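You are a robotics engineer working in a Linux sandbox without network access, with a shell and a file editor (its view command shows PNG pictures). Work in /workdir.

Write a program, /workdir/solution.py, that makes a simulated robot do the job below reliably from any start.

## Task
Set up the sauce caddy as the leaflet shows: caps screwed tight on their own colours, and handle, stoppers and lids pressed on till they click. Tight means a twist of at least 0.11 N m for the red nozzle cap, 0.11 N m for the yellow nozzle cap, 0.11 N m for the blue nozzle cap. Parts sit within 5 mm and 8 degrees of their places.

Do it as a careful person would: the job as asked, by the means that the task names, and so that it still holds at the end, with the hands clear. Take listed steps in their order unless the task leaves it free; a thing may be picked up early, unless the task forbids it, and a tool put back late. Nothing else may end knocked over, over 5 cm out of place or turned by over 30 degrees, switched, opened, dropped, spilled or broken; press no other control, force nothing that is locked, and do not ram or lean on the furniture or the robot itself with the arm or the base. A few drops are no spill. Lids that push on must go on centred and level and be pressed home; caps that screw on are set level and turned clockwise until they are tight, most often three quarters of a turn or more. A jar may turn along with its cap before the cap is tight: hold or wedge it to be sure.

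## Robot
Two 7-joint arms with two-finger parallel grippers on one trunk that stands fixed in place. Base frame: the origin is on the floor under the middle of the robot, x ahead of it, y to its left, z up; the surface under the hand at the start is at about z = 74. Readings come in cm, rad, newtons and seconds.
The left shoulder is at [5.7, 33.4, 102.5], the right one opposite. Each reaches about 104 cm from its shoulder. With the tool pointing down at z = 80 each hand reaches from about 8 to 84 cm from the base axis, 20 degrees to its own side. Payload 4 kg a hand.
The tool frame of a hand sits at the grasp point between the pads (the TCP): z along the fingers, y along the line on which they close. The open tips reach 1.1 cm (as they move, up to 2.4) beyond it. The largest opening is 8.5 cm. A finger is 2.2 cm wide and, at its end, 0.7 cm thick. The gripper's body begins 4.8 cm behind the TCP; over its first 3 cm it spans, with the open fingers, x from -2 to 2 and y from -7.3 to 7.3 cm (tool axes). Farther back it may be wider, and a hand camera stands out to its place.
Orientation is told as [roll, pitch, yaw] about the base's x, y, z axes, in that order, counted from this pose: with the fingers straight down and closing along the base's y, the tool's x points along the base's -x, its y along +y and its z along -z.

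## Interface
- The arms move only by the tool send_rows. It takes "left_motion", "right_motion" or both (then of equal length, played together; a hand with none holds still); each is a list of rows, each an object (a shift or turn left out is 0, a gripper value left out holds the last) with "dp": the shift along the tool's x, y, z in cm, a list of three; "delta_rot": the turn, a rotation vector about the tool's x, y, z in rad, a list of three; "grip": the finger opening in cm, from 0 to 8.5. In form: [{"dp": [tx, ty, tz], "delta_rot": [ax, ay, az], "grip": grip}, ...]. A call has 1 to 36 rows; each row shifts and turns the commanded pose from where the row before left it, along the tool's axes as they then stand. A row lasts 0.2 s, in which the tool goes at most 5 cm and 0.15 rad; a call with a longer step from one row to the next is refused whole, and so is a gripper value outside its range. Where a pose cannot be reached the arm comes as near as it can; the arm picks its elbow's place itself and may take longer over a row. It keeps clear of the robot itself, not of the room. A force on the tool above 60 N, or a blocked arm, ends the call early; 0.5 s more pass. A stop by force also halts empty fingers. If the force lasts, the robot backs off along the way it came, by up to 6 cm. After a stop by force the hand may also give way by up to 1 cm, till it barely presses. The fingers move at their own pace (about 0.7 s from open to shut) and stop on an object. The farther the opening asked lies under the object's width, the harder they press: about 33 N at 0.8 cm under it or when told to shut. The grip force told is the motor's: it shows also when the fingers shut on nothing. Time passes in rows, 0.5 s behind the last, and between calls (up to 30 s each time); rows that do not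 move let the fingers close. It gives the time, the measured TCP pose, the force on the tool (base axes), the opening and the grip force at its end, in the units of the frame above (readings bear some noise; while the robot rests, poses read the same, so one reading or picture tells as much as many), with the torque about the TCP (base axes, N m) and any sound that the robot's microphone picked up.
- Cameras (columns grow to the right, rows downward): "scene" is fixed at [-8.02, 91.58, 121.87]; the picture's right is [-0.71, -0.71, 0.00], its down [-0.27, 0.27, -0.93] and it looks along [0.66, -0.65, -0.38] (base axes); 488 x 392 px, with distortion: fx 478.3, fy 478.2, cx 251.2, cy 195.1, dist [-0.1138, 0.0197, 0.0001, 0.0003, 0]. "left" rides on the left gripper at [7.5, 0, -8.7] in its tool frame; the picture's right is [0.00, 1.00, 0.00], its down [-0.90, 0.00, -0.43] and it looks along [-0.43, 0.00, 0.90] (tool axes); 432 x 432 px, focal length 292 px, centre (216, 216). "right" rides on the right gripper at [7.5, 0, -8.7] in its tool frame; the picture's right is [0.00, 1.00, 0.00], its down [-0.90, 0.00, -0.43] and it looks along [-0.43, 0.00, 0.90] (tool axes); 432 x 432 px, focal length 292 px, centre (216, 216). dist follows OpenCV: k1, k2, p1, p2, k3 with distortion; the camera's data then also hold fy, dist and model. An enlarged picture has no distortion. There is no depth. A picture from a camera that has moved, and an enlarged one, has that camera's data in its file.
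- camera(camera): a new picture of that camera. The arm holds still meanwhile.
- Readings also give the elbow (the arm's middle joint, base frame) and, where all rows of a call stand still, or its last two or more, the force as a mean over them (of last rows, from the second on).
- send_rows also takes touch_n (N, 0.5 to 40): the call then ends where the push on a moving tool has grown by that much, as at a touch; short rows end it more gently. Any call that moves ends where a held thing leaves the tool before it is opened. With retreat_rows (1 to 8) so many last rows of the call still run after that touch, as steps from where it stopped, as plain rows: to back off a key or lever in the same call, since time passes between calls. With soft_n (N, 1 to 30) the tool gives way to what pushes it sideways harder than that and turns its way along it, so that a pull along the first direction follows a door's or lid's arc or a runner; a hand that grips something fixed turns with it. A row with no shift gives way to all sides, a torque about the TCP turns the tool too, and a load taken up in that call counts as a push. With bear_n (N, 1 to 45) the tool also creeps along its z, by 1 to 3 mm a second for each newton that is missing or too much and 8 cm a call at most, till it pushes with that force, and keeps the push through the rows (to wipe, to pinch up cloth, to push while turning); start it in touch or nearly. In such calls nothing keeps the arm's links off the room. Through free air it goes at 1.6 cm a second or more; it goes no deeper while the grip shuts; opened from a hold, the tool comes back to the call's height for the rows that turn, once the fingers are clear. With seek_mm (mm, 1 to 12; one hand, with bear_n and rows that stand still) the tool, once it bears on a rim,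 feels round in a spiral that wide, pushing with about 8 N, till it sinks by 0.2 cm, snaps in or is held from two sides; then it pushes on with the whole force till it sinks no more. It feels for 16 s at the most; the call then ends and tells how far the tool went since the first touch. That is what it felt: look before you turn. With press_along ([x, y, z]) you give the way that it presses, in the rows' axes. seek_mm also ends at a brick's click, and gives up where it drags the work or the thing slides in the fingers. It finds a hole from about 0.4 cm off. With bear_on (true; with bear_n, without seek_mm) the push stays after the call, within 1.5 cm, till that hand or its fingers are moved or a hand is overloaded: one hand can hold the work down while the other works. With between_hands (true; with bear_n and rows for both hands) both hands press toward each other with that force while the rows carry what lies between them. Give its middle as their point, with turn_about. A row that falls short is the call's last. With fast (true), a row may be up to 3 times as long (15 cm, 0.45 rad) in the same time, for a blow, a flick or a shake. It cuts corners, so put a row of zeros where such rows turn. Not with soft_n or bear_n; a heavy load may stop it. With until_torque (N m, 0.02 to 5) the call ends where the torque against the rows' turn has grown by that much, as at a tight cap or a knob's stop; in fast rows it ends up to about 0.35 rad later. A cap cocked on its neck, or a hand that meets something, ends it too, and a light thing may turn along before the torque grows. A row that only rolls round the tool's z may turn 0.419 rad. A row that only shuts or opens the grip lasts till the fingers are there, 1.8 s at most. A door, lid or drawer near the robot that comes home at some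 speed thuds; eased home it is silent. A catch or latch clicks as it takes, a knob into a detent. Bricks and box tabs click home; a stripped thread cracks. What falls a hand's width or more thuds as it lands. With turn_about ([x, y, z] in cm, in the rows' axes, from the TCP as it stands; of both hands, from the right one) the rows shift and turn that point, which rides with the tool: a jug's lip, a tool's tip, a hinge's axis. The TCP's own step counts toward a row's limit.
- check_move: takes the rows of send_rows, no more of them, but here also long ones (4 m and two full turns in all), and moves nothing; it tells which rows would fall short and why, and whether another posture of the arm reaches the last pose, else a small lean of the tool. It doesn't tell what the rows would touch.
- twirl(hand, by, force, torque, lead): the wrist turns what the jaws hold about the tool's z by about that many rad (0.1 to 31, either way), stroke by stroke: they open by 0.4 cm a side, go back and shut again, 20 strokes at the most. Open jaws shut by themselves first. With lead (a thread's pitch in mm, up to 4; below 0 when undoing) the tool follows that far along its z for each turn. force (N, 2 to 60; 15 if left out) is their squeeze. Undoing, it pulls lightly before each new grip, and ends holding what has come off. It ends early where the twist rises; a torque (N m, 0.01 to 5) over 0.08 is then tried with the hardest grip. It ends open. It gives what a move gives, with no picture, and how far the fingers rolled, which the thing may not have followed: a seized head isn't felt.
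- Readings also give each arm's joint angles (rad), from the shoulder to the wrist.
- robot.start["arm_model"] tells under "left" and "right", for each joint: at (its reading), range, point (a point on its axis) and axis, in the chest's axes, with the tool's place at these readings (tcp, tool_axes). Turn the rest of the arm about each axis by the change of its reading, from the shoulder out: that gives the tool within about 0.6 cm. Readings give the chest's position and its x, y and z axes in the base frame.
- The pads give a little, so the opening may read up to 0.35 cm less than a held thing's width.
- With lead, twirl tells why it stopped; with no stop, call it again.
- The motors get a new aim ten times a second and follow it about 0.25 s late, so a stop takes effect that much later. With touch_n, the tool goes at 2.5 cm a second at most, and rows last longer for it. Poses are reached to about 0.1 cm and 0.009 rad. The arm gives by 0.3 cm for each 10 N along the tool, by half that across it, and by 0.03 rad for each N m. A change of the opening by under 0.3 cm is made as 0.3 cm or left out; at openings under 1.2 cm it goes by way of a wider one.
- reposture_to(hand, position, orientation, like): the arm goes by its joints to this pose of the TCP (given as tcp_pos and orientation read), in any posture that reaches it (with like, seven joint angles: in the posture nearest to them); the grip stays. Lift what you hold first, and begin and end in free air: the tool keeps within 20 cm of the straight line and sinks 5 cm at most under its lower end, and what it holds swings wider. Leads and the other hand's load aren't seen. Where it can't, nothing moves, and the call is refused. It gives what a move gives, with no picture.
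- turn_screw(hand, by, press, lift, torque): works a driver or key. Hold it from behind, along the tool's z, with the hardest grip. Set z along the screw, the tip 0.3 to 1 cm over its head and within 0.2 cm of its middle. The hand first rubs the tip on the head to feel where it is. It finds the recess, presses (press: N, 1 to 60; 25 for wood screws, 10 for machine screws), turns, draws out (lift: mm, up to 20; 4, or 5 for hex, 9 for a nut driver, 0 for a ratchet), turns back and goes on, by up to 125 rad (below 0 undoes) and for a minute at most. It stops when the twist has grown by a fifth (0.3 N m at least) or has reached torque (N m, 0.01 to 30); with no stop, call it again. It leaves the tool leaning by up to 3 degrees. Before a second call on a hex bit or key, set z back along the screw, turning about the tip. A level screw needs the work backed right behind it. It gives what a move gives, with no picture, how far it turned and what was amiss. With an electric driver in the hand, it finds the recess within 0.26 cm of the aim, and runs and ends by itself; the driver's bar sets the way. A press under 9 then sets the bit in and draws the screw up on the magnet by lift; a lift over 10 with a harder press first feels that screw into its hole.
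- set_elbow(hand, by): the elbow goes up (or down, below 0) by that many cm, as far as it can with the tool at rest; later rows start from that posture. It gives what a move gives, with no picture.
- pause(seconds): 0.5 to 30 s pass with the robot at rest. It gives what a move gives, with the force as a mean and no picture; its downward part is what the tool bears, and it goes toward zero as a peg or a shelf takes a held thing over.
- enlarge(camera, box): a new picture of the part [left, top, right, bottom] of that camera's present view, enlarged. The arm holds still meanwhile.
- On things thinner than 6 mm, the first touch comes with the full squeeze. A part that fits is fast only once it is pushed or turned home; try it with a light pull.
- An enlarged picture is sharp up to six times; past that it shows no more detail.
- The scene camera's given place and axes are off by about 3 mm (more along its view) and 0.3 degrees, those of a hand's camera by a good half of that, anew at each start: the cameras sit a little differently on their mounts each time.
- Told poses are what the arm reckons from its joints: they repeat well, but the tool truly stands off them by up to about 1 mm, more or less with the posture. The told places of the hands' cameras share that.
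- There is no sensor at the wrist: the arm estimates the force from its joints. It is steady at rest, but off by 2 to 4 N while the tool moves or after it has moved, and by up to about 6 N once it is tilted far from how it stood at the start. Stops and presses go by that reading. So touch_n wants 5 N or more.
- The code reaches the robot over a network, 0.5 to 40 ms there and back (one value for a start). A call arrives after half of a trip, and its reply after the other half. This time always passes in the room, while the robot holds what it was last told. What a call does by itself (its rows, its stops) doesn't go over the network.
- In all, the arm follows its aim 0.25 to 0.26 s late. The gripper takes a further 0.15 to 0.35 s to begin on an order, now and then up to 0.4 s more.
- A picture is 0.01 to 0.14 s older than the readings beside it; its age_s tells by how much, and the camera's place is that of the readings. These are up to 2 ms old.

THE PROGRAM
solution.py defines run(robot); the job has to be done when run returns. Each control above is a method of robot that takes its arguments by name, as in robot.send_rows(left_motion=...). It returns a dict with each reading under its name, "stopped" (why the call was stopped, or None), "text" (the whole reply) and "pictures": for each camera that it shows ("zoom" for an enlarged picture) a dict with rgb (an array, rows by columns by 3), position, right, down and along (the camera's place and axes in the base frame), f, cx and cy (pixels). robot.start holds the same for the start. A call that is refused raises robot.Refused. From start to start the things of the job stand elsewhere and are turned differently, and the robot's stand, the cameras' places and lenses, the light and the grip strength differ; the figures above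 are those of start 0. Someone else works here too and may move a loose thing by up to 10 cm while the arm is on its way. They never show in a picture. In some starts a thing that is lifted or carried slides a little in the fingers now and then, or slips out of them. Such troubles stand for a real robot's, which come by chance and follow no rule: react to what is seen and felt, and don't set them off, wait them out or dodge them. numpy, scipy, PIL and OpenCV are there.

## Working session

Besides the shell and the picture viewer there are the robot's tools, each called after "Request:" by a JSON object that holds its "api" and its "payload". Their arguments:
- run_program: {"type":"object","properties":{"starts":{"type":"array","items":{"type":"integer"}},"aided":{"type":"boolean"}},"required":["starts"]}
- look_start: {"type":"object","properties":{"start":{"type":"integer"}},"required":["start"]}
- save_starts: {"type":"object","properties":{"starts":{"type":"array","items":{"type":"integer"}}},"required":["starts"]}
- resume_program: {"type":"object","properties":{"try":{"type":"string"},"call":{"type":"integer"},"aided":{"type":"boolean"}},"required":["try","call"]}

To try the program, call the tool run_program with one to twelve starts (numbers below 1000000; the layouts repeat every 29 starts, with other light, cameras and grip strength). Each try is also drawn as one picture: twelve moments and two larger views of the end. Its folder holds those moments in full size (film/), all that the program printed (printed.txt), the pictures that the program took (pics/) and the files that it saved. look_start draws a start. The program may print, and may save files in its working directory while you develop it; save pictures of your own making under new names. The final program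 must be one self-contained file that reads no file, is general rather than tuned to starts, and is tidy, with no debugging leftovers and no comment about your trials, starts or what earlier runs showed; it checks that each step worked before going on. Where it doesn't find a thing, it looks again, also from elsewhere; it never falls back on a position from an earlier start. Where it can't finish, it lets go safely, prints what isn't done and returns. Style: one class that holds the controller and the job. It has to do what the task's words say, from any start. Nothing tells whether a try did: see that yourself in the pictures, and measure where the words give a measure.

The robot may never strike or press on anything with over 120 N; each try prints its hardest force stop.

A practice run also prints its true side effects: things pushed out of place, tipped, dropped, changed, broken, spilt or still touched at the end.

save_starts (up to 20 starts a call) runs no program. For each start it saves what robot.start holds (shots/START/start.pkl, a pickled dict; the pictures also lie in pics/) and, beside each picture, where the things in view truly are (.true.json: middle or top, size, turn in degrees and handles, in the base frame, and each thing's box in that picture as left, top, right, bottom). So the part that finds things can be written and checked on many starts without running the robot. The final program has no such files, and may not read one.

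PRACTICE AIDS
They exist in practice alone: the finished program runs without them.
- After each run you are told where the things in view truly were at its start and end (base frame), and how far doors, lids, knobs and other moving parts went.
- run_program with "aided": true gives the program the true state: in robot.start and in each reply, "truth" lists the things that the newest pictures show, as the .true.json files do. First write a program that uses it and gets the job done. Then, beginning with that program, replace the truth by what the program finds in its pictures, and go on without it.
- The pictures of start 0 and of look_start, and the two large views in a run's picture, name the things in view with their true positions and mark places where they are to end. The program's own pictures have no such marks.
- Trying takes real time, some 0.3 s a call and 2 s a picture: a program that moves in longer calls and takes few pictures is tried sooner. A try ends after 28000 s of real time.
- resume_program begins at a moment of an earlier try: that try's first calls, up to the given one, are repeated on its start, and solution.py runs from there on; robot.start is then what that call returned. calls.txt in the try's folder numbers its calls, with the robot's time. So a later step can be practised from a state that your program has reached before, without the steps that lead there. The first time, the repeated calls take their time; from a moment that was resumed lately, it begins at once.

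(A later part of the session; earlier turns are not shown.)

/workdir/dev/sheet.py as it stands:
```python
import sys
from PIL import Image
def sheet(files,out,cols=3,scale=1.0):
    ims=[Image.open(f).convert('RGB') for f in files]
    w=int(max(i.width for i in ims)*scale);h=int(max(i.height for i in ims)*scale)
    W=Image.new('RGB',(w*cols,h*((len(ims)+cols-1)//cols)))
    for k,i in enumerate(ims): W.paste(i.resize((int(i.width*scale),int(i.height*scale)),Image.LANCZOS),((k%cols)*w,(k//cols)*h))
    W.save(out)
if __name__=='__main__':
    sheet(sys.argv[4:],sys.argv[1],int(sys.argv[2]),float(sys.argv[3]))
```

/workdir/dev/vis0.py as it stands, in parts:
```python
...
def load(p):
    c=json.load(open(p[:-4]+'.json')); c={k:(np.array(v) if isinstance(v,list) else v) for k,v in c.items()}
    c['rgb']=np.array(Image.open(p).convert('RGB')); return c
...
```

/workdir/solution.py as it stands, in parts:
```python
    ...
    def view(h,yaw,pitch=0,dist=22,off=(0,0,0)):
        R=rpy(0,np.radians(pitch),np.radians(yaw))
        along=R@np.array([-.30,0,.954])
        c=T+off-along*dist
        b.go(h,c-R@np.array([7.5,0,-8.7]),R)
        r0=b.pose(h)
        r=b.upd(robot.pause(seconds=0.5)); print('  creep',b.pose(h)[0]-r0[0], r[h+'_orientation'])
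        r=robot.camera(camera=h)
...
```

View /tmp/a.png

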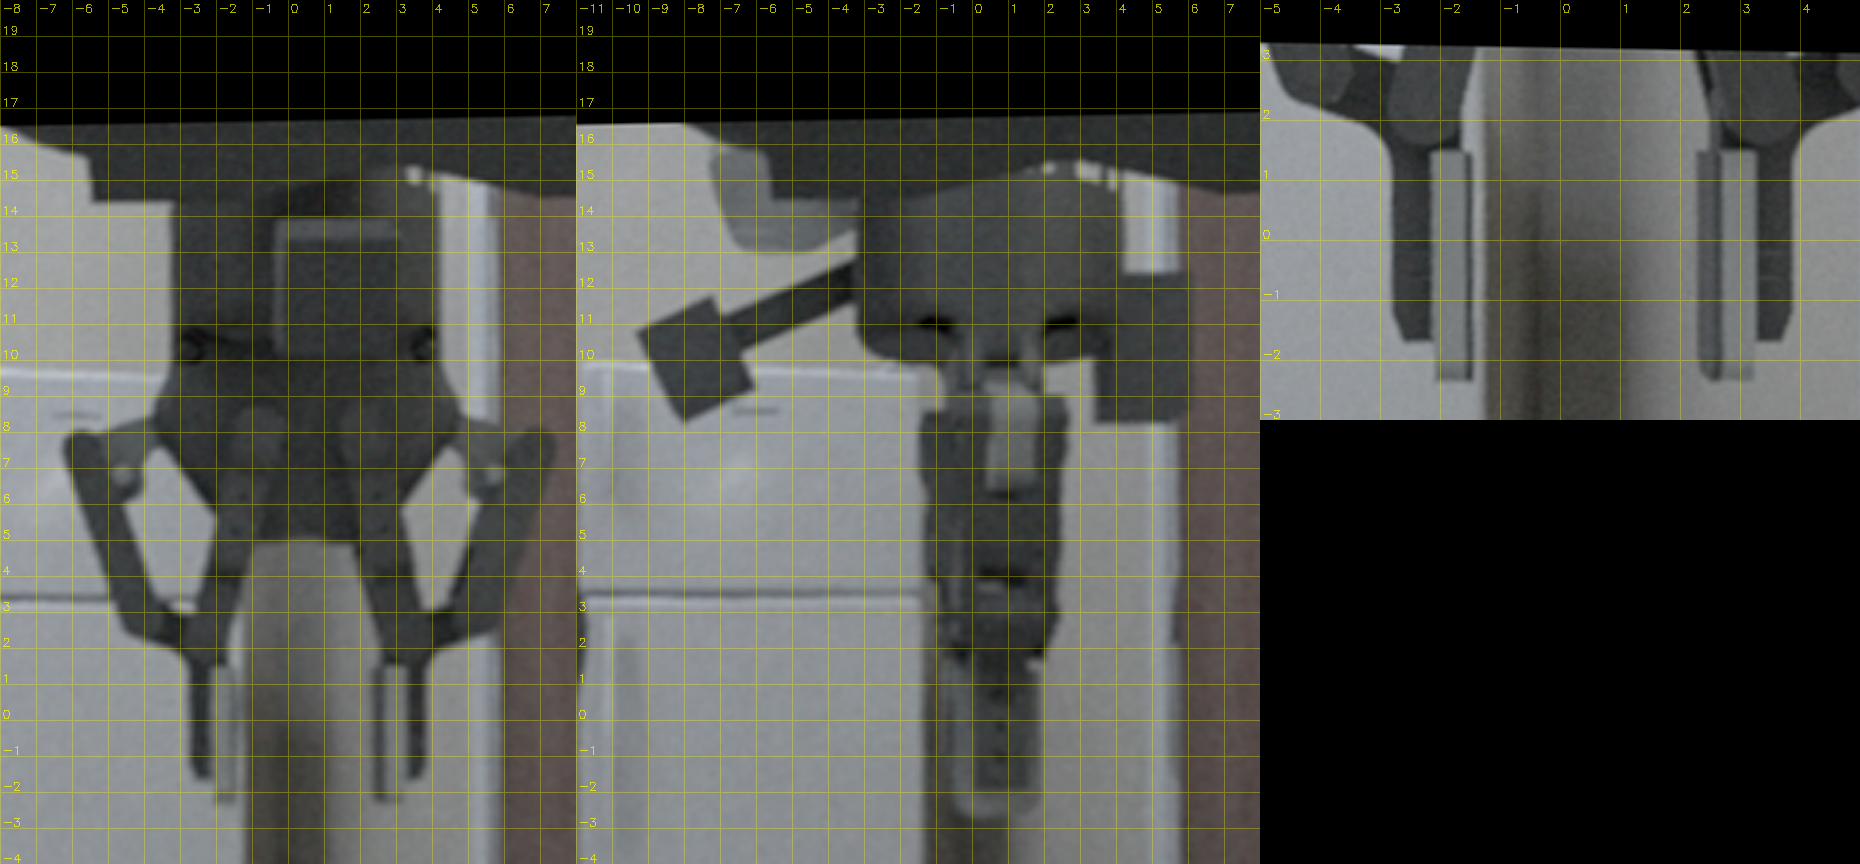

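View /tmp/b.png

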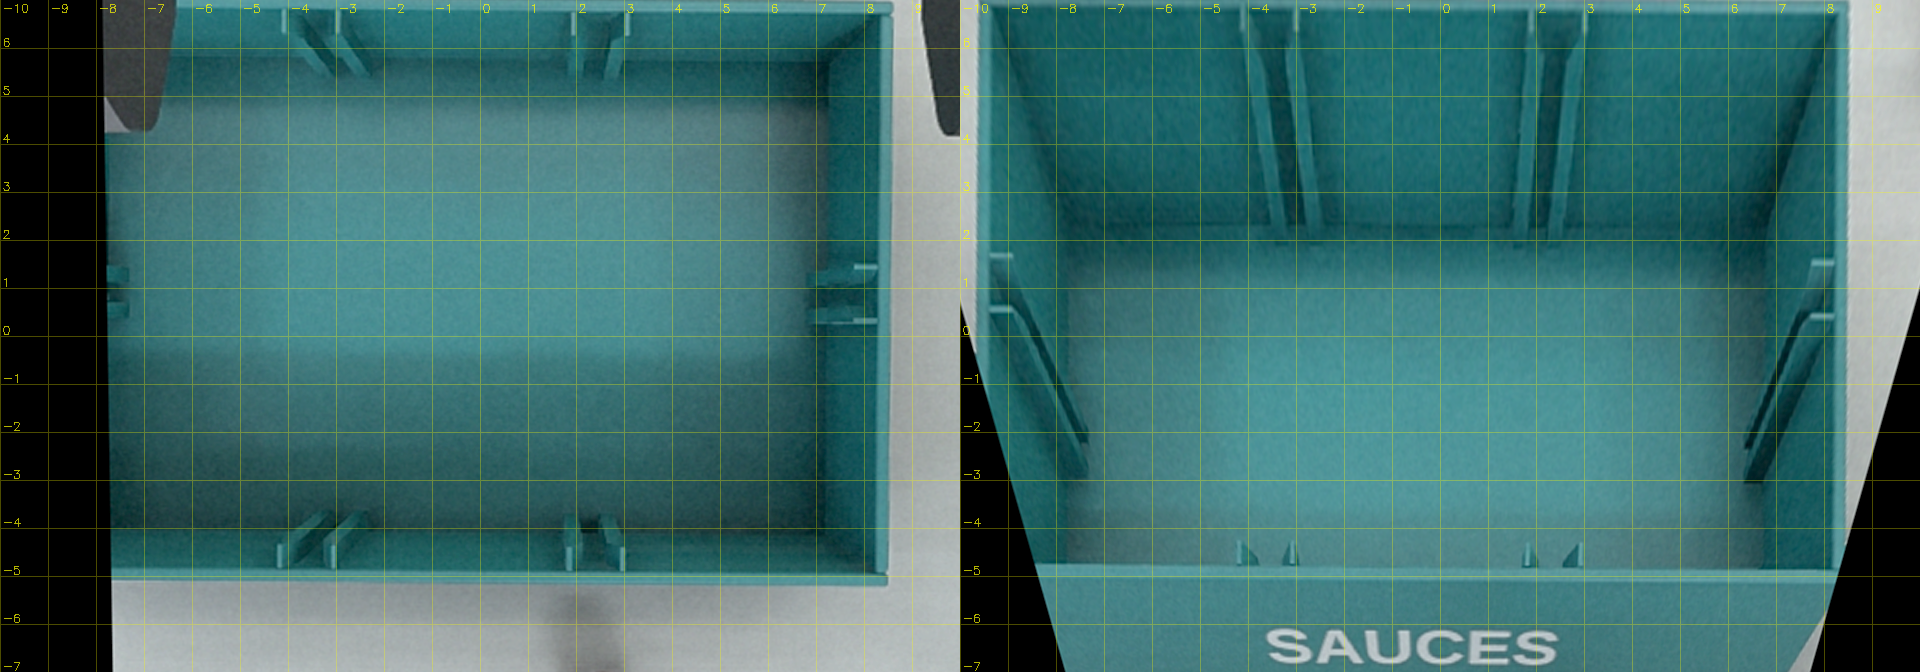

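```bash
cd /workdir
cat > dev/core.py <<'EOF'
from types import SimpleNamespace as Record

import cv2
import numpy as np
from scipy.spatial import ConvexHull
from scipy.spatial.transform import Rotation

X, Y, Z = np.eye(3)
TABLE, BOARD, FLOOR = 74.0, 74.8, 0.3


# ---------------------------------------------------------------- poses

def unit(v):
    return v / np.maximum(np.linalg.norm(v, axis=-1, keepdims=True), 1e-9)


def turn(vector):
    return cv2.Rodrigues(np.asarray(vector, float))[0]


def turn_vector(matrix):
    return Rotation.from_matrix(matrix).as_rotvec()


def pose(position=(0, 0, 0), axes=np.eye(3)):
    T = np.eye(4)
    T[:3, :3], T[:3, 3] = axes, position
    return T


def inverse(T):
    return pose(-T[:3, :3].T @ T[:3, 3], T[:3, :3].T)


def apply(T, points):
    return np.asarray(points, float) @ T[:3, :3].T + T[:3, 3]


def nudged(T, step):
    """T shifted by step[:3] and turned about its own origin by step[3:]."""
    return pose(T[:3, 3] + step[:3], turn(step[3:]) @ T[:3, :3])


def offset(T, origin):
    """The step that nudges origin to T."""
    return np.r_[T[:3, 3] - origin[:3, 3], turn_vector(T[:3, :3] @ origin[:3, :3].T)]


# ---------------------------------------------------------------- shapes

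def box(x, y, z):
    return np.array([(a, b, c) for a in x for b in y for c in z], float)


def ring(radius, z, count=16):
    angle = np.arange(count) * 2 * np.pi / count
    return np.c_[radius * np.cos(angle), radius * np.sin(angle), np.full(count, z)]


def solid(pieces):
    """A union of convex pieces, each given by its corners."""
    planes = [np.unique(ConvexHull(p).equations.round(5), axis=0) for p in pieces]
    corners = np.vstack(pieces)
    middle = (corners.min(0) + corners.max(0)) / 2
    return Record(planes=np.vstack(planes), starts=np.cumsum([0] + [len(p) for p in planes[:-1]]), corners=corners,
                  middle=middle, bound=np.linalg.norm(corners - middle, axis=1).max(), profile=None)


def lathe(profile, breaks=()):
    """A round shape. Each entry (radius, height, colour) also colours the surface up to the next entry."""
    rz = np.array([p[:2] for p in profile], float)
    cuts = [0, *breaks, len(rz) - 1]
    shape = solid([np.vstack([ring(r, z) for r, z in rz[a:b + 1]]) for a, b in zip(cuts, cuts[1:])])
    shape.profile, shape.colours = rz, np.array([p[2] for p in profile[:-1]])
    shape.along = unit(np.diff(rz, axis=0))
    return shape


def plate(loops, thickness, colour, pieces):
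    """A flat shape whose anticlockwise outline (and clockwise holes) lie in its y-z plane."""
    shape, edges = solid(pieces), []
    for loop in loops:
        points = np.c_[np.zeros(len(loop)), loop]
        for before, a, b in zip(np.roll(points, 1, 0), points, np.roll(points, -1, 0)):
            rim, rim_before = unit(np.cross(b - a, X)), unit(np.cross(a - before, X))
            half = X * thickness / 2
            edges += [(a + half, b + half, rim, X), (a - half, b - half, rim, -X)]
            if np.cross(a - before, b - a)[0] > 0:
                edges.append((a - half, a + half, rim, rim_before))
    samples = []
    for a, b, first, second in edges:
        count = int(np.linalg.norm(b - a) / 0.3 + 0.5)
        samples += [(a + (b - a) * (i + 0.5) / count, unit(b - a), first, second) for i in range(count)]
    shape.edges, shape.colours = np.array(samples).transpose(1, 0, 2), np.array([colour])
    return shape


def mirrored(half):
    return half + [(-y, z) for y, z in half[::-1]]


def distance(shape, T, points):
    """A lower bound of each point's signed distance from the shape."""
    local = apply(inverse(T), points)
    height = local @ shape.planes[:, :3].T + shape.planes[:, 3]
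    return np.maximum.reduceat(height, shape.starts, axis=1).min(1)


def blocked(shape, T, points, eye, grow=0.0):
    """Which of the points the shape, grown by a margin, hides from the eye."""
    back = inverse(T)
    local, source = apply(back, points), apply(back, eye)
    rays = unit(source - local)
    hidden = np.zeros(len(local), bool)
    near = np.linalg.norm(np.cross(shape.middle - local, rays), axis=1) < shape.bound + grow
    if near.any():
        height = local[near] @ shape.planes[:, :3].T + shape.planes[:, 3] - grow
        slope = (source - local[near]) @ shape.planes[:, :3].T
        at = -height / np.where(np.abs(slope) < 1e-9, 1e-9, slope)
        enter = np.maximum.reduceat(np.where(slope < 0, at, 0), shape.starts, axis=1)
        leave = np.minimum.reduceat(np.where(slope >= 0, at, 1), shape.starts, axis=1)
        hidden[near] = (np.maximum(enter, 0) < np.minimum(leave, 1)).any(1)
    return hidden


def outline(shape, T, eye):
    """Points on the shape's contours and colour borders: places, tangents, outward ways and inner colours."""
    e = apply(inverse(T), eye)
    if shape.profile is None:
        points, tangents, first, second = shape.edges
        keep = (((e - points) * first).sum(1) > 0) != (((e - points) * second).sum(1) > 0)
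        found = [(points[keep], tangents[keep], (first + second)[keep], np.repeat(shape.colours, keep.sum()))]
    else:
        found, rz, along = [], shape.profile, shape.along
        normals = along[:, ::-1] * (1, -1)
        for i in range(1, len(rz) - 1):
            radial = ring(1, 0, int(24 + 12 * rz[i, 0]))
            points, tangents = radial * rz[i, 0] + Z * rz[i, 1], radial[:, [1, 0, 2]] * (-1, 1, 0)
            below, above = (radial * n[0] + Z * n[1] for n in normals[i - 1:i + 1])
            low, high = ((e - points) * below).sum(1) > 0, ((e - points) * above).sum(1) > 0
            if normals[i - 1] @ along[i] < -1e-6:
                keep = low != high
                found.append((points[keep], tangents[keep], (below + above)[keep], shape.colours[i - low[keep]]))
            if shape.colours[i - 1] != shape.colours[i]:
                side = i if shape.colours[i - 1] == "white" else i - 1
                outward = (radial * along[side, 0] + Z * along[side, 1]) * (-1 if side == i else 1)
                keep = np.minimum((unit(e - points) * below).sum(1), (unit(e - points) * above).sum(1)) > 0.2
                found.append((points[keep], tangents[keep], outward[keep], np.repeat(shape.colours[side], keep.sum())))
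        for (a, b, n, colour) in zip(rz, rz[1:], normals, shape.colours):
            cosine = (a[0] - n[1] * (e[2] - a[1]) / n[0]) / max(np.hypot(*e[:2]), 1e-6) if abs(n[0]) > 0.05 else 1
            count = int(np.linalg.norm(b - a) / 0.25 + 0.5)
            if abs(cosine) < 1 and count:
                for angle in np.arctan2(e[1], e[0]) + np.arccos(cosine) * np.array([1, -1]):
                    basis = np.array([[np.cos(angle), np.sin(angle), 0], Z])
                    points = (a + (b - a) * (np.arange(count)[:, None] + 0.5) / count) @ basis
                    found.append((points, np.tile(unit(b - a) @ basis, (count, 1)), np.tile(n @ basis, (count, 1)),
                                  np.repeat(colour, count)))
    points, tangents, outward, colours = (np.concatenate(column) for column in zip(*found))
    points = apply(T, points)
    keep = ~blocked(shape, T, points + 0.15 * unit(eye - points), eye, -0.03)
    return points[keep], tangents[keep] @ T[:3, :3].T, outward[keep] @ T[:3, :3].T, colours[keep]


def bottle_shape(body, label):
    return lathe([(0, 0, body), (2.3, 0, body), (2.5, 0.25, body), (2.5, 4.7, label), (2.5, 8.6, body),
                  (2.25, 9.7, body), (1.55, 10.3, "white"), (1.55, 11.7, "white"), (1.42, 11.9, "white"),
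                  (0, 11.9, "")], [6])


def cap_shape(colour):
    return lathe([(r, z, colour) for r, z in [(0, 0), (1.88, 0), (1.88, 1.7), (1.72, 1.85), (0.55, 1.85),
                                              (0.42, 3.7), (0.25, 4.2), (0, 4.2)]], [4])


def stopper_shape(colour):
    return lathe([(r, z, colour) for r, z in [(0, 0), (0.85, 0), (0.85, 1.75), (0.65, 2.0), (0, 2.0)]])


def jar_shape(colour):
    return lathe([(0, 0, colour), (2.3, 0, colour), (2.45, 0.2, colour), (2.45, 3.5, "white"), (2.45, 5.0, colour),
                  (2.45, 5.4, colour), (2.15, 5.6, colour), (2.15, 6.65, colour), (2.05, 6.8, colour), (0, 6.8, "")], [6])


def lid_shape(colour):
    return lathe([(r, z, colour) for r, z in [(0, 0), (2.53, 0), (2.53, 1.4), (1.5, 1.55), (0, 1.6)]])


def tray_shape(w=6.05, l=9.05, h=4.3):
    wall = 0.25
    pieces = [box((-w, w), (-l, l), (0, FLOOR))]
    for s in (1, -1):
        pieces += [box((s * w, s * (w - wall)), (-l, l), (0, h)), box((-w, w), (s * l, s * (l - wall)), (0, h))]
    return plate([mirrored([(l, 0), (l, h)])], 2 * w, "teal", pieces)


SHAKER = lathe([(r, z, "steel") for r, z in [(0, 0), (2.1, 0), (2.25, 0.2), (2.25, 6.6), (2.3, 6.65), (2.3, 7.9),
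                                             (2.05, 8.45), (1.2, 8.72), (0, 8.8)]])
DIVIDER = plate([mirrored([(5.55, 0), (5.7, 0.3), (5.7, 4), (0.57, 4), (0.37, 3.6), (0.37, 2)])], 0.4, "orange",
                [box((-0.2, 0.2), (-5.7, 5.7), (0, 4))])
HANDLE = plate([mirrored([(2.48, 0), (2.68, 0.35), (2.68, 2.05), (3.22, 2.05), (3.22, 0.35), (3.42, 0), (8.55, 0),
                          (8.7, 0.3), (8.7, 4), (6, 4), (4.6, 8), (4.6, 12.4)]), mirrored([(3.6, 10.9), (3.6, 8)])],
               0.6, "black", [box((-0.3, 0.3), (-8.7, 8.7), (0, 4)), box((-0.3, 0.3), (-4.6, 4.6), (10.9, 12.4)),
                              np.vstack([box((-0.3, 0.3), (-6, 6), (4,)), box((-0.3, 0.3), (-4.6, 4.6), (8,))]),
                              box((-0.3, 0.3), (3.6, 4.6), (8, 10.9)), box((-0.3, 0.3), (-4.6, -3.6), (8, 10.9))])


def tip_reach(opening):
    """How far the finger tips stand beyond the TCP."""
    return np.sqrt(5.75 ** 2 - (opening / 2 - 0.57) ** 2) - 3.3


def gripper_pieces(opening):
    w, tip = opening / 2, tip_reach(opening)
    knuckle = 6.9 - 0.02 * (opening - 3.8) ** 2
    finger = [box((-1.1, 1.1), (w, w + 0.7), (tip - 3.75, tip)),
              box((-0.75, 0.75), (w + 0.6, w + 1.35), (tip - 4.2, tip - 0.6)),
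              np.vstack([box((-1.8, 1.8), (w + 0.2, w + 1.4), (tip - 3.8, tip - 4.8)), box((-2, 2), (0.6, 2.1), (-7.8,))]),
              np.vstack([box((-1.35, 1.35), (w + 1.2,), (tip - 4.1,)), box((-1.35, 1.35), (w + 3.4,), (tip - 4.7, tip - 5.5)),
                         box((-1.0, 1.0), (3.0, knuckle), (-8.3,)), box((-1.0, 1.0), (knuckle + 0.3,), (tip - 9.6,))])]
    return finger + [p * (1, -1, 1) for p in finger] + [
        np.vstack([box((-1.6, 1.6), (-2, 2), (-4.8,)), box((-2, 2), (-4.3, 4.3), (-8, -10))]),
        np.vstack([ring(3.8, -9.9), ring(3.8, -14), ring(4.7, -16), ring(4.7, -34)]),
        box((-5.6, -3), (-1.7, 1.7), (-8.2, -12.5))]


# ---------------------------------------------------------------- pictures

HUES = {"red": (3, 11, 0.42), "orange": (23, 9, 0.42), "tan": (32, 10, 0.35), "yellow": (50, 9, 0.5),
        "green": (118, 32, 0.25), "teal": (183, 18, 0.25), "blue": (219, 14, 0.35), "pink": (336, 13, 0.2)}


def ramp(value, start, end):
    return np.clip((value - start) / (end - start), 0, 1)


def likeness(pixels, colour):
    """How much each white-balanced pixel looks like the colour, from 0 to 1."""
    hue, saturation, value = np.moveaxis(cv2.cvtColor(pixels, cv2.COLOR_RGB2HSV), -1, 0)
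    if colour == "white":
        return ramp(saturation, 0.35, 0.2) * ramp(value, 0.35, 0.5)
    if colour == "steel":
        return ramp(saturation, 0.45, 0.3) * ramp(value, 0.1, 0.2)
    if colour in ("black", "brown"):
        return ramp(value, 0.55, 0.4) * ramp(saturation * value, 0.17, 0.11)
    middle, width, least = HUES[colour]
    away = np.abs((hue - middle + 180) % 360 - 180)
    return ramp(away, width + 5, width - 2) * ramp(saturation, least - 0.08, least + 0.05) * ramp(value, 0.05, 0.1)


def project(view, points):
    local = (np.asarray(points, float) - view.T[:3, 3]) @ view.T[:3, :3]
    return local[..., :2] / np.maximum(local[..., 2:], 1e-3) * view.f + view.centre


def sample(image, at):
    at = at.astype(np.float32)
    return cv2.remap(image, at[..., 0], at[..., 1], cv2.INTER_LINEAR, borderMode=cv2.BORDER_REPLICATE)


def find_edges(view, shape, T, reach, others=()):
    """Seeks the shape's visible outline in the picture, up to reach cm from where the pose T puts it.

    Returns the points, the gradients of their shifts (pixels per cm), the shifts seen and the trust in each.
    """
    eye = view.T[:3, 3]
    points, tangents, outward, colours = outline(shape, T, eye)
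    local = apply(inverse(view.T), points)
    at = project(view, points)
    keep = (local[:, 2] > 2) & (at > 3).all(1) & (at < np.array(view.image.shape[1::-1]) - 4).all(1)
    keep[keep] = ~blocked(view.gripper, view.tool, points[keep], eye, 0.08)
    for other, place in others:
        keep[keep] = ~blocked(other, place, points[keep] + 0.5 * unit(eye - points[keep]), eye, 0.03)
    points, tangents, outward, colours, local, at = (a[keep] for a in (points, tangents, outward, colours, local, at))
    if not len(points):
        return points, points, np.zeros(0), np.zeros(0)
    across = np.cross(points - eye, tangents)
    across *= np.sign((across * outward).sum(1, keepdims=True)) + 1e-9
    across /= np.maximum(np.linalg.norm((across @ view.T[:3, :3])[:, :2], axis=1, keepdims=True), 1e-9)
    normal, gradient = (across @ view.T[:3, :3])[:, :2], across * view.f / local[:, 2:]
    span = int(np.clip(reach * view.f / np.median(local[:, 2]), 2.5, 45) + 0.5)
    steps = np.arange(-span - 4, span + 5)
    line = at[:, None] + steps[None, :, None] * normal[:, None]
    side = normal[:, None, ::-1] * (1.2, -1.2)
    strip = (sample(view.image, line - side) + sample(view.image, line) + sample(view.image, line + side)) / 3
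    inside = np.zeros(strip.shape[:2])
    for colour in set(colours):
        inside[colours == colour] = likeness(strip[colours == colour], colour)

    def shifted(values, by):
        return values[:, 3 + by:values.shape[1] - 3 + by]

    change = shifted(strip, 1) - shifted(strip, -1) + 0.5 * (shifted(strip, 2) - shifted(strip, -2))
    contrast = np.sqrt((change ** 2).sum(2) - 0.6 * change.sum(2) ** 2 / 3)
    before, after = (shifted(inside, -2) + shifted(inside, -3)) / 2, (shifted(inside, 2) + shifted(inside, 3)) / 2
    after[colours == "steel"] = 0
    trust = (contrast ** 2 / (contrast ** 2 + 0.07 ** 2) * (0.05 + 0.95 * before) * (1 - 0.7 * after))[:, 1:-1]
    low, mid, high = contrast[:, :-2], contrast[:, 1:-1], contrast[:, 2:]
    trust = trust * ((mid >= low) & (mid > high))
    best = (trust * np.exp(-0.8 * (steps[4:-4] / span) ** 2)).argmax(1)
    rows = np.arange(len(best))
    low, mid, high = low[rows, best], mid[rows, best], high[rows, best]
    fine = np.clip(0.5 * (high - low) / np.maximum(2 * mid - low - high, 1e-6), -0.5, 0.5)
    return points, gradient, best - span + fine, trust[rows, best]
EOF
cat > dev/dv.py <<'EOF'
import sys,json,glob,pickle
sys.path.insert(0,'/workdir/dev')
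from core import *
from PIL import Image
_a=unit(np.array([-.4312,0,.9023])); MOUNT=pose((7.5,0,-8.7),np.c_[Y,np.cross(_a,Y),_a])
def loadview(p,opening=8.53,fix=np.zeros(6),wb=None):
    c=json.load(open(p[:-4]+'.json')); rgb=np.array(Image.open(p).convert('RGB'))
    u,_,vt=np.linalg.svd(np.c_[c['right'],c['down'],c['along']]); T=pose(c['position'],u@vt)
    v=Record(T0=T,T=T@nudged(np.eye(4),fix),f=c['f'],centre=np.array([c['cx'],c['cy']])-.5,rgb=rgb,tool=T@inverse(MOUNT),gripper=solid(gripper_pieces(opening)),name=p)
    v.image=(rgb/(np.array([175,180,178.]) if wb is None else wb)).astype(np.float32)
    return v
def draw(v,things,scale=2,edges=None):
    im=cv2.resize(v.rgb,None,fx=scale,fy=scale,interpolation=cv2.INTER_CUBIC); im=(255*(im/255.)**.75).astype(np.uint8)
    for shape,T in things:
        P=outline(shape,T,v.T[:3,3])[0]
        P=P[~blocked(v.gripper,v.tool,P,v.T[:3,3],.08)]
        for u in project(v,P):
            if np.abs(u).max()<2000: cv2.circle(im,tuple((((u+.5)*scale-.5)*16).astype(int)),14,(255,255,0),-1,cv2.LINE_AA,4)
    return im
def grid(ims,cols):
    h=max(i.shape[0] for i in ims);w=max(i.shape[1] for i in ims)
    W=np.zeros((h*((len(ims)+cols-1)//cols),w*cols,3),np.uint8)
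    for k,i in enumerate(ims): W[k//cols*h:k//cols*h+i.shape[0],k%cols*w:k%cols*w+i.shape[1]]=i
    return Image.fromarray(W)
def up(x,y,yaw=0,z=BOARD): return pose((x,y,z),turn(Z*np.radians(yaw)))
EOF
cat > /tmp/cal.py <<'EOF'
import sys; sys.path.insert(0,'/workdir/dev')
from dv import *
D='runs/005_start0/pics/'; E='runs/003_start0/pics/'
L=[D+f'{n:03d}_left.png' for n in (4,8,11,15,19,22)]+[E+'012_left.png',E+'015_left.png',E+'013_zoom.png',E+'016_zoom.png',D+'023_zoom.png']
Rr=[D+f'{n:03d}_right.png' for n in (28,32,42,45)]+[E+'020_right.png',E+'024_right.png']
views=[(0,loadview(p)) for p in L]+[(1,loadview(p)) for p in Rr]
dims=np.array([6.05,9.05,4.3])
objs=[[tray_shape(*dims),up(59.2,10.3,12),[1,1,.01,.001,.001,1]],[HANDLE,up(69.6,-14.7,12),[.05,.05,.01,.02,.02,.01]],[DIVIDER,up(73.5,-6.3,12),[.05,.05,.01,.02,.02,.01]],[DIVIDER,up(76.5,-21,12),[.05,.05,.01,.02,.02,.01]],
 [stopper_shape('red'),up(50.1,4.9),[.04,.04,.01,.001,.001,.001]],[cap_shape('yellow'),up(43.7,18.1),[.04,.04,.01,.001,.001,.001]],[jar_shape('green'),up(52.4,-8.6),[.04,.04,.01,.001,.001,.001]],
 [bottle_shape('brown','blue'),up(52.5,23.3),[.04,.04,.01,.001,.001,.001]],[jar_shape('pink'),up(64.5,-17.3),[.04,.04,.01,.001,.001,.001]]]
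T0=[o[1] for o in objs]
no,nv=len(objs),len(views); n=6*no+12+6*nv+3
fix=np.zeros((2,6)); per=np.zeros((nv,6))
for it,reach in enumerate([1,.8,.5,.3,.2,.15,.1,.1,.1]):
    H=np.zeros((n,n)); g=np.zeros(n); res=[]
    for k,(c,v) in enumerate(views):
        v.T=v.T0@nudged(np.eye(4),fix[c]+per[k])
        for i,(s,T,_) in enumerate(objs):
            P,a,d,w=find_edges(v,s,T,reach,[(o[0],o[1]) for j,o in enumerate(objs) if j!=i])
            if len(P)<3: continue
            J=np.zeros((len(P),n)); J[:,6*i:6*i+6]=np.c_[a,np.cross(P-T[:3,3],a)]
            Jc=-np.c_[a@v.T[:3,:3],np.cross(P-v.T[:3,3],a)@v.T[:3,:3]]
            J[:,6*no+6*c:6*no+6*c+6]=Jc; J[:,6*no+12+6*k:6*no+18+6*k]=Jc
            if i==0:
                l=apply(inverse(T),P); J[:,-3:]=(a@T[:3,:3])*np.c_[l[:,0]/dims[0],l[:,1]/dims[1],l[:,2]/dims[2]]
            sc=max(.7,reach*np.linalg.norm(a,axis=1).mean()/3)
            w=w/(1+(d/sc)**2)*(1 if i==0 else .2)
            H+=J.T@(J*w[:,None]); g+=J.T@(w*d)
            if i==0: res.append(round(float(np.sqrt((w*d*d).sum()/w.sum())),2))
    x=np.r_[np.concatenate([offset(o[1],t) for o,t in zip(objs,T0)]),fix.ravel(),per.ravel(),0,0,0]
    sig=np.r_[np.concatenate([o[2] for o in objs]),np.tile([.2]*3+[.005]*3,2),np.tile([.04]*3+[.001]*3,nv),1,1,1]
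    dx=np.linalg.solve(H+np.diag(sig**-2.),g-x/sig**2)
    for i,o in enumerate(objs): o[1]=nudged(o[1],dx[6*i:6*i+6])
    fix+=dx[6*no:6*no+12].reshape(2,6); per+=dx[6*no+12:-3].reshape(nv,6); dims+=dx[-3:]; objs[0][0]=tray_shape(*dims)
np.set_printoptions(precision=3,suppress=True,linewidth=150)
print(res,dims); print(fix*[1,1,1,57.3,57.3,57.3]); print(per*[1,1,1,57.3,57.3,57.3])
for o,t in zip(objs,T0): print(offset(o[1],t)*[1,1,1,57.3,57.3,57.3])
pickle.dump((fix,objs[0][1]),open('/tmp/fix0.pkl','wb'))
grid([draw(views[k][1],[o[:2] for o in objs],1.5) for k in (0,2,7,11,15,16)],3).save('/tmp/a.png')
EOF
time python3 /tmp/cal.py
```

```text
[0.34, 0.28, 0.56, 0.28, 0.39, 0.14, 0.21, 0.14, 0.14, 0.13, 0.12, 0.44, 0.56, 0.54, 0.14, 0.19, 0.23] [6.037 9.041 4.42 ]
[[-0.028  0.157  0.055  0.022 -0.05   0.011]
 [ 0.33  -0.042  0.165 -0.057  0.304  0.068]]
[[-0.003 -0.019 -0.037  0.009 -0.007  0.001]
 [ 0.027  0.005  0.023 -0.02   0.024 -0.002]
 [ 0.012  0.011 -0.046 -0.002  0.008  0.013]
 [ 0.039  0.022  0.031 -0.037  0.04  -0.011]
 [-0.025  0.005 -0.048 -0.008 -0.011  0.006]
 [-0.014  0.003 -0.044 -0.016 -0.024 -0.007]
 [ 0.005 -0.005 -0.006  0.034  0.014 -0.001]
 [-0.016  0.008 -0.008 -0.018 -0.014 -0.011]
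 [ 0.002 -0.018  0.073  0.02   0.006  0.003]
 [-0.014  0.004  0.041  0.01  -0.017  0.004]
 [-0.015 -0.011  0.022  0.029 -0.021  0.004]
 [-0.03   0.002 -0.016 -0.012 -0.017  0.004]
 [ 0.053  0.019 -0.012 -0.008  0.044  0.019]
 [ 0.025  0.033  0.027 -0.034  0.026 -0.022]
 [ 0.003 -0.055 -0.008  0.052  0.001 -0.006]
 [-0.029  0.002 -0.007  0.004 -0.023  0.029]
 [-0.009 -0.002  0.023 -0.003 -0.018 -0.02 ]]
[ 0.255 -0.066 -0.006 -0.016  0.021 -0.517]
[ 0.059 -0.013 -0.001  0.735 -0.574  0.211]
[ 0.045  0.028 -0.001  0.358 -0.147 -0.337]
[ 0.015 -0.001  0.001 -0.013  0.069  0.044]
[ 0.054 -0.012 -0.002  0.     0.002 -0.   ]
[ 0.056  0.03  -0.003  0.001  0.005 -0.   ]
[-0.045  0.003  0.002 -0.01  -0.005  0.   ]
[ 0.024  0.032  0.008 -0.025 -0.001  0.   ]
[ 0.011 -0.023  0.003  0.004  0.001  0.   ]
real	0m4.298s
user	0m6.392s
sys	0m0.191s
```

View /tmp/a.png

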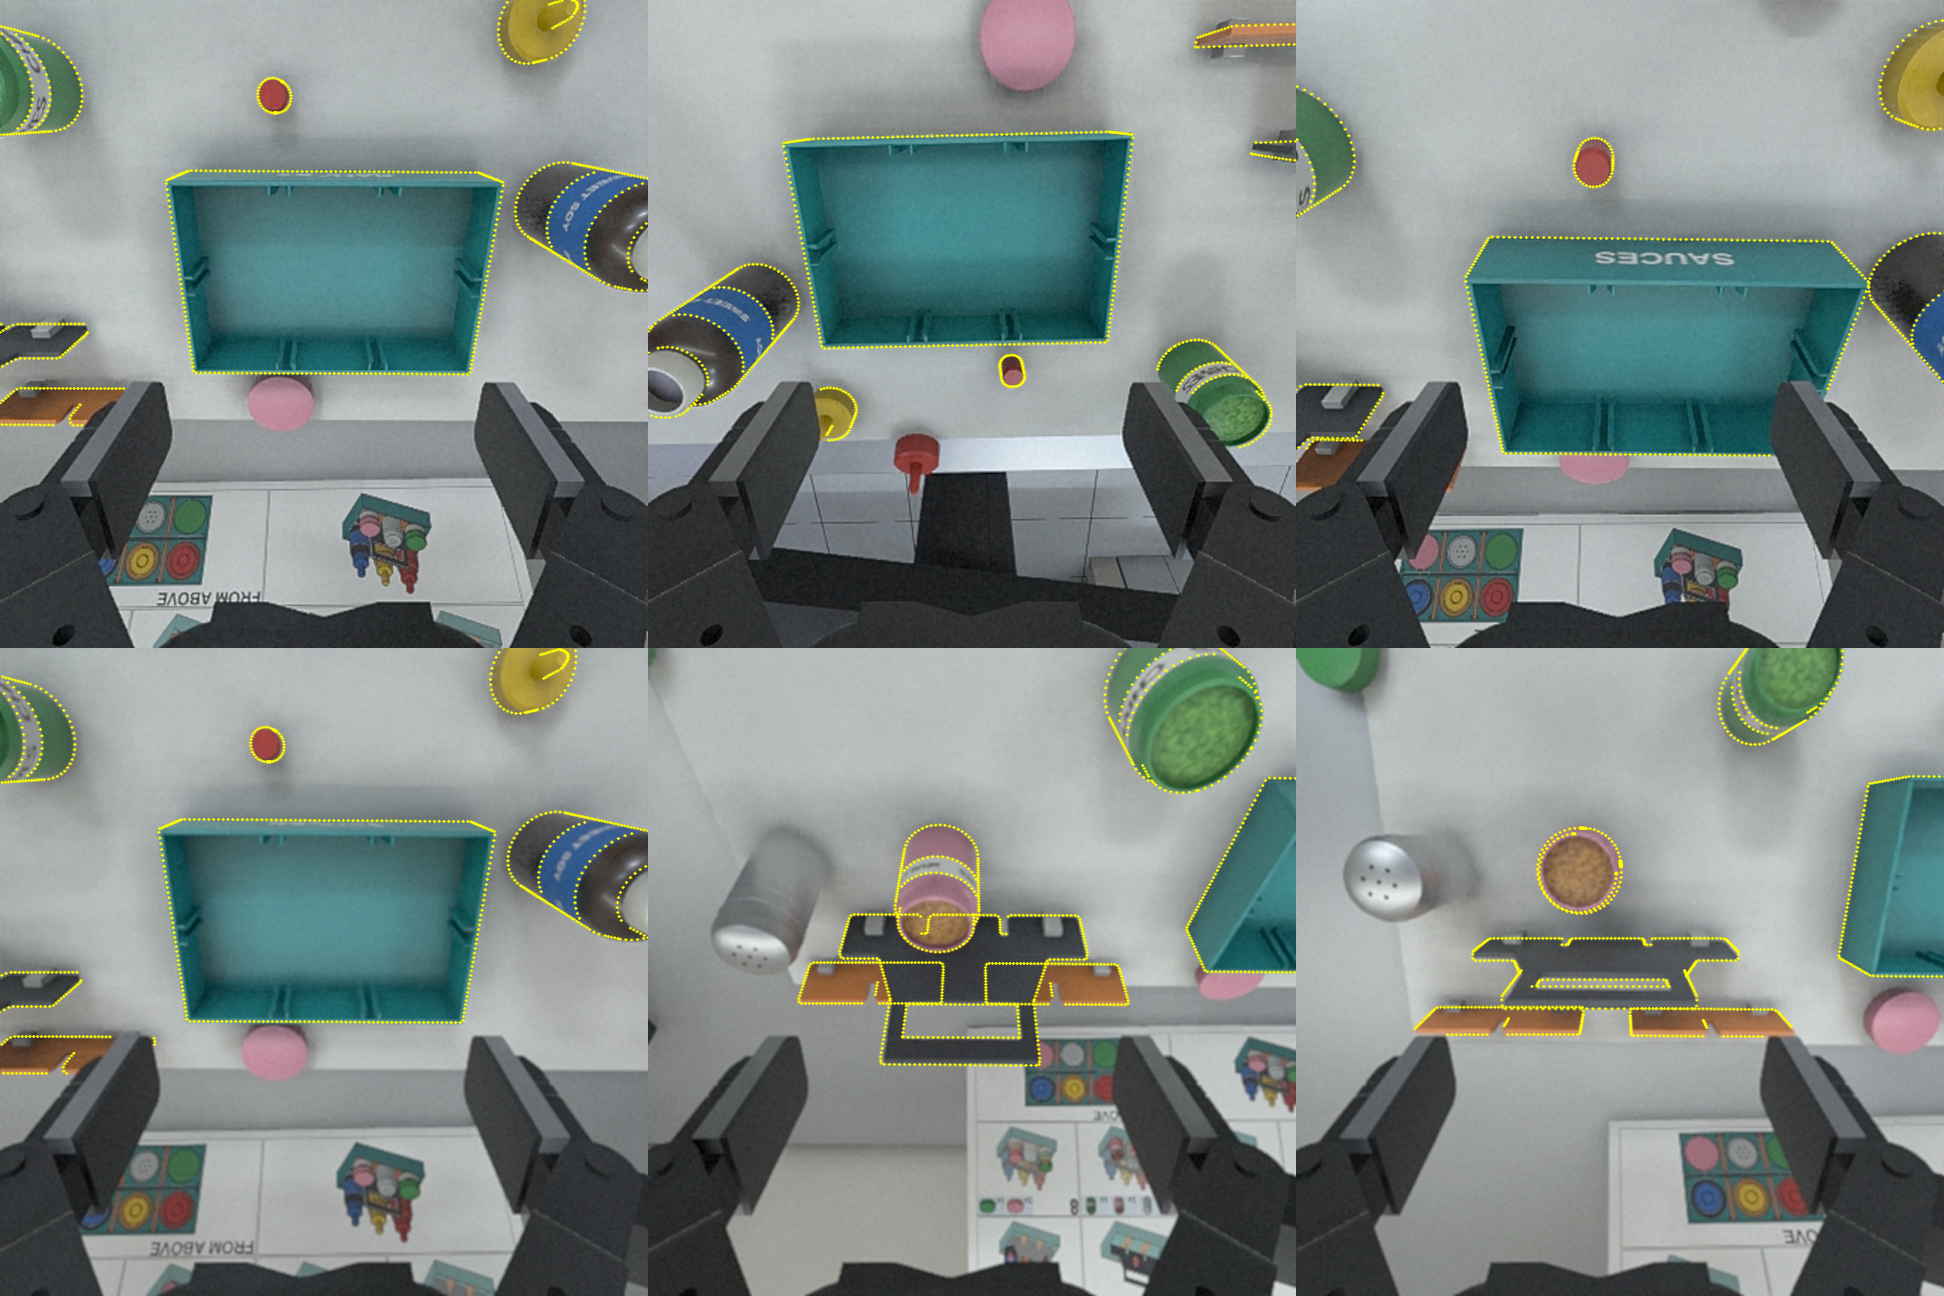

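```bash
cd /workdir; cat >> dev/dv.py <<'EOF'
def fit1(views,shape,T,sig,reaches=(.6,.4,.2,.1,.1),others=()):
    T0=T.copy(); sig=np.array(sig,float)
    for reach in reaches:
        H=np.diag(sig**-2.); g=-offset(T,T0)/sig**2
        for v in views:
            P,a,d,w=find_edges(v,shape,T,reach,others)
            if len(P)<3: continue
            J=np.c_[a,np.cross(P-T[:3,3],a)]; sc=max(.7,reach*np.linalg.norm(a,axis=1).mean()/3); w=w/(1+(d/sc)**2)
            H+=J.T@(J*w[:,None]); g+=J.T@(w*d)
        T=nudged(T,np.linalg.solve(H,g))
    return T
EOF
cat > /tmp/ov.py <<'EOF'
import sys; sys.path.insert(0,'/workdir/dev')
from dv import *
np.set_printoptions(precision=2,suppress=True,linewidth=150)
fix,_=pickle.load(open('/tmp/fix0.pkl','rb'))
D='runs/004_start0/pics/'
S=[.1,.1,.03,.001,.001,.001]
lying=pose((58,61,76.5),turn(Z*np.radians(102))@turn(Y*np.pi/2))@pose((0,0,-5.95))
jobs=[(5,0,bottle_shape('red','red'),up(56.2,42.6),S),(6,0,bottle_shape('red','red'),up(56.2,42.6),S),(12,0,cap_shape('blue'),up(43.5,33.6),S),(17,0,bottle_shape('tan','yellow'),lying,[.2,.2,.03,.02,.02,.1]),
(23,1,jar_shape('green'),up(52.4,-8.6),S),(25,1,stopper_shape('red'),up(50.1,4.9),S),(33,1,SHAKER,up(66.9,-27),S),(34,1,lid_shape('green'),pose((54.9,-34.4,75.4),turn(np.radians(15)*np.array([.98,.2,0])))@pose((0,0,-.8)),[.1,.1,.1,.2,.2,.2])]
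ims=[]
for n,c,s,T,sig in jobs:
    v=loadview(D+f'{n:03d}_zoom.png',fix=fix[c]); T1=fit1([v],s,T,sig); print(n,offset(T1,T))
    ims.append(draw(v,[(s,T1)],1.9)[::-1,::-1])
grid(ims[:4],2).save('/tmp/a.png'); grid(ims[4:],2).save('/tmp/b.png')
EOF
python3 /tmp/ov.py
```

```text
5 [ 0.02  0.04  0.14 -0.    0.   -0.  ]
6 [ 0.24  0.11  0.21 -0.    0.    0.  ]
12 [ 0.13  0.06 -0.1  -0.    0.    0.  ]
17 [-0.06  0.07  0.01  0.01  0.   -0.  ]
23 [ 0.35  0.12  0.01  0.    0.   -0.  ]
25 [ 0.1   0.02  0.11  0.   -0.    0.  ]
33 [-0.28 -0.03  0.1  -0.   -0.   -0.  ]
34 [ 0.17 -0.02  0.01 -0.01 -0.03 -0.01]
```

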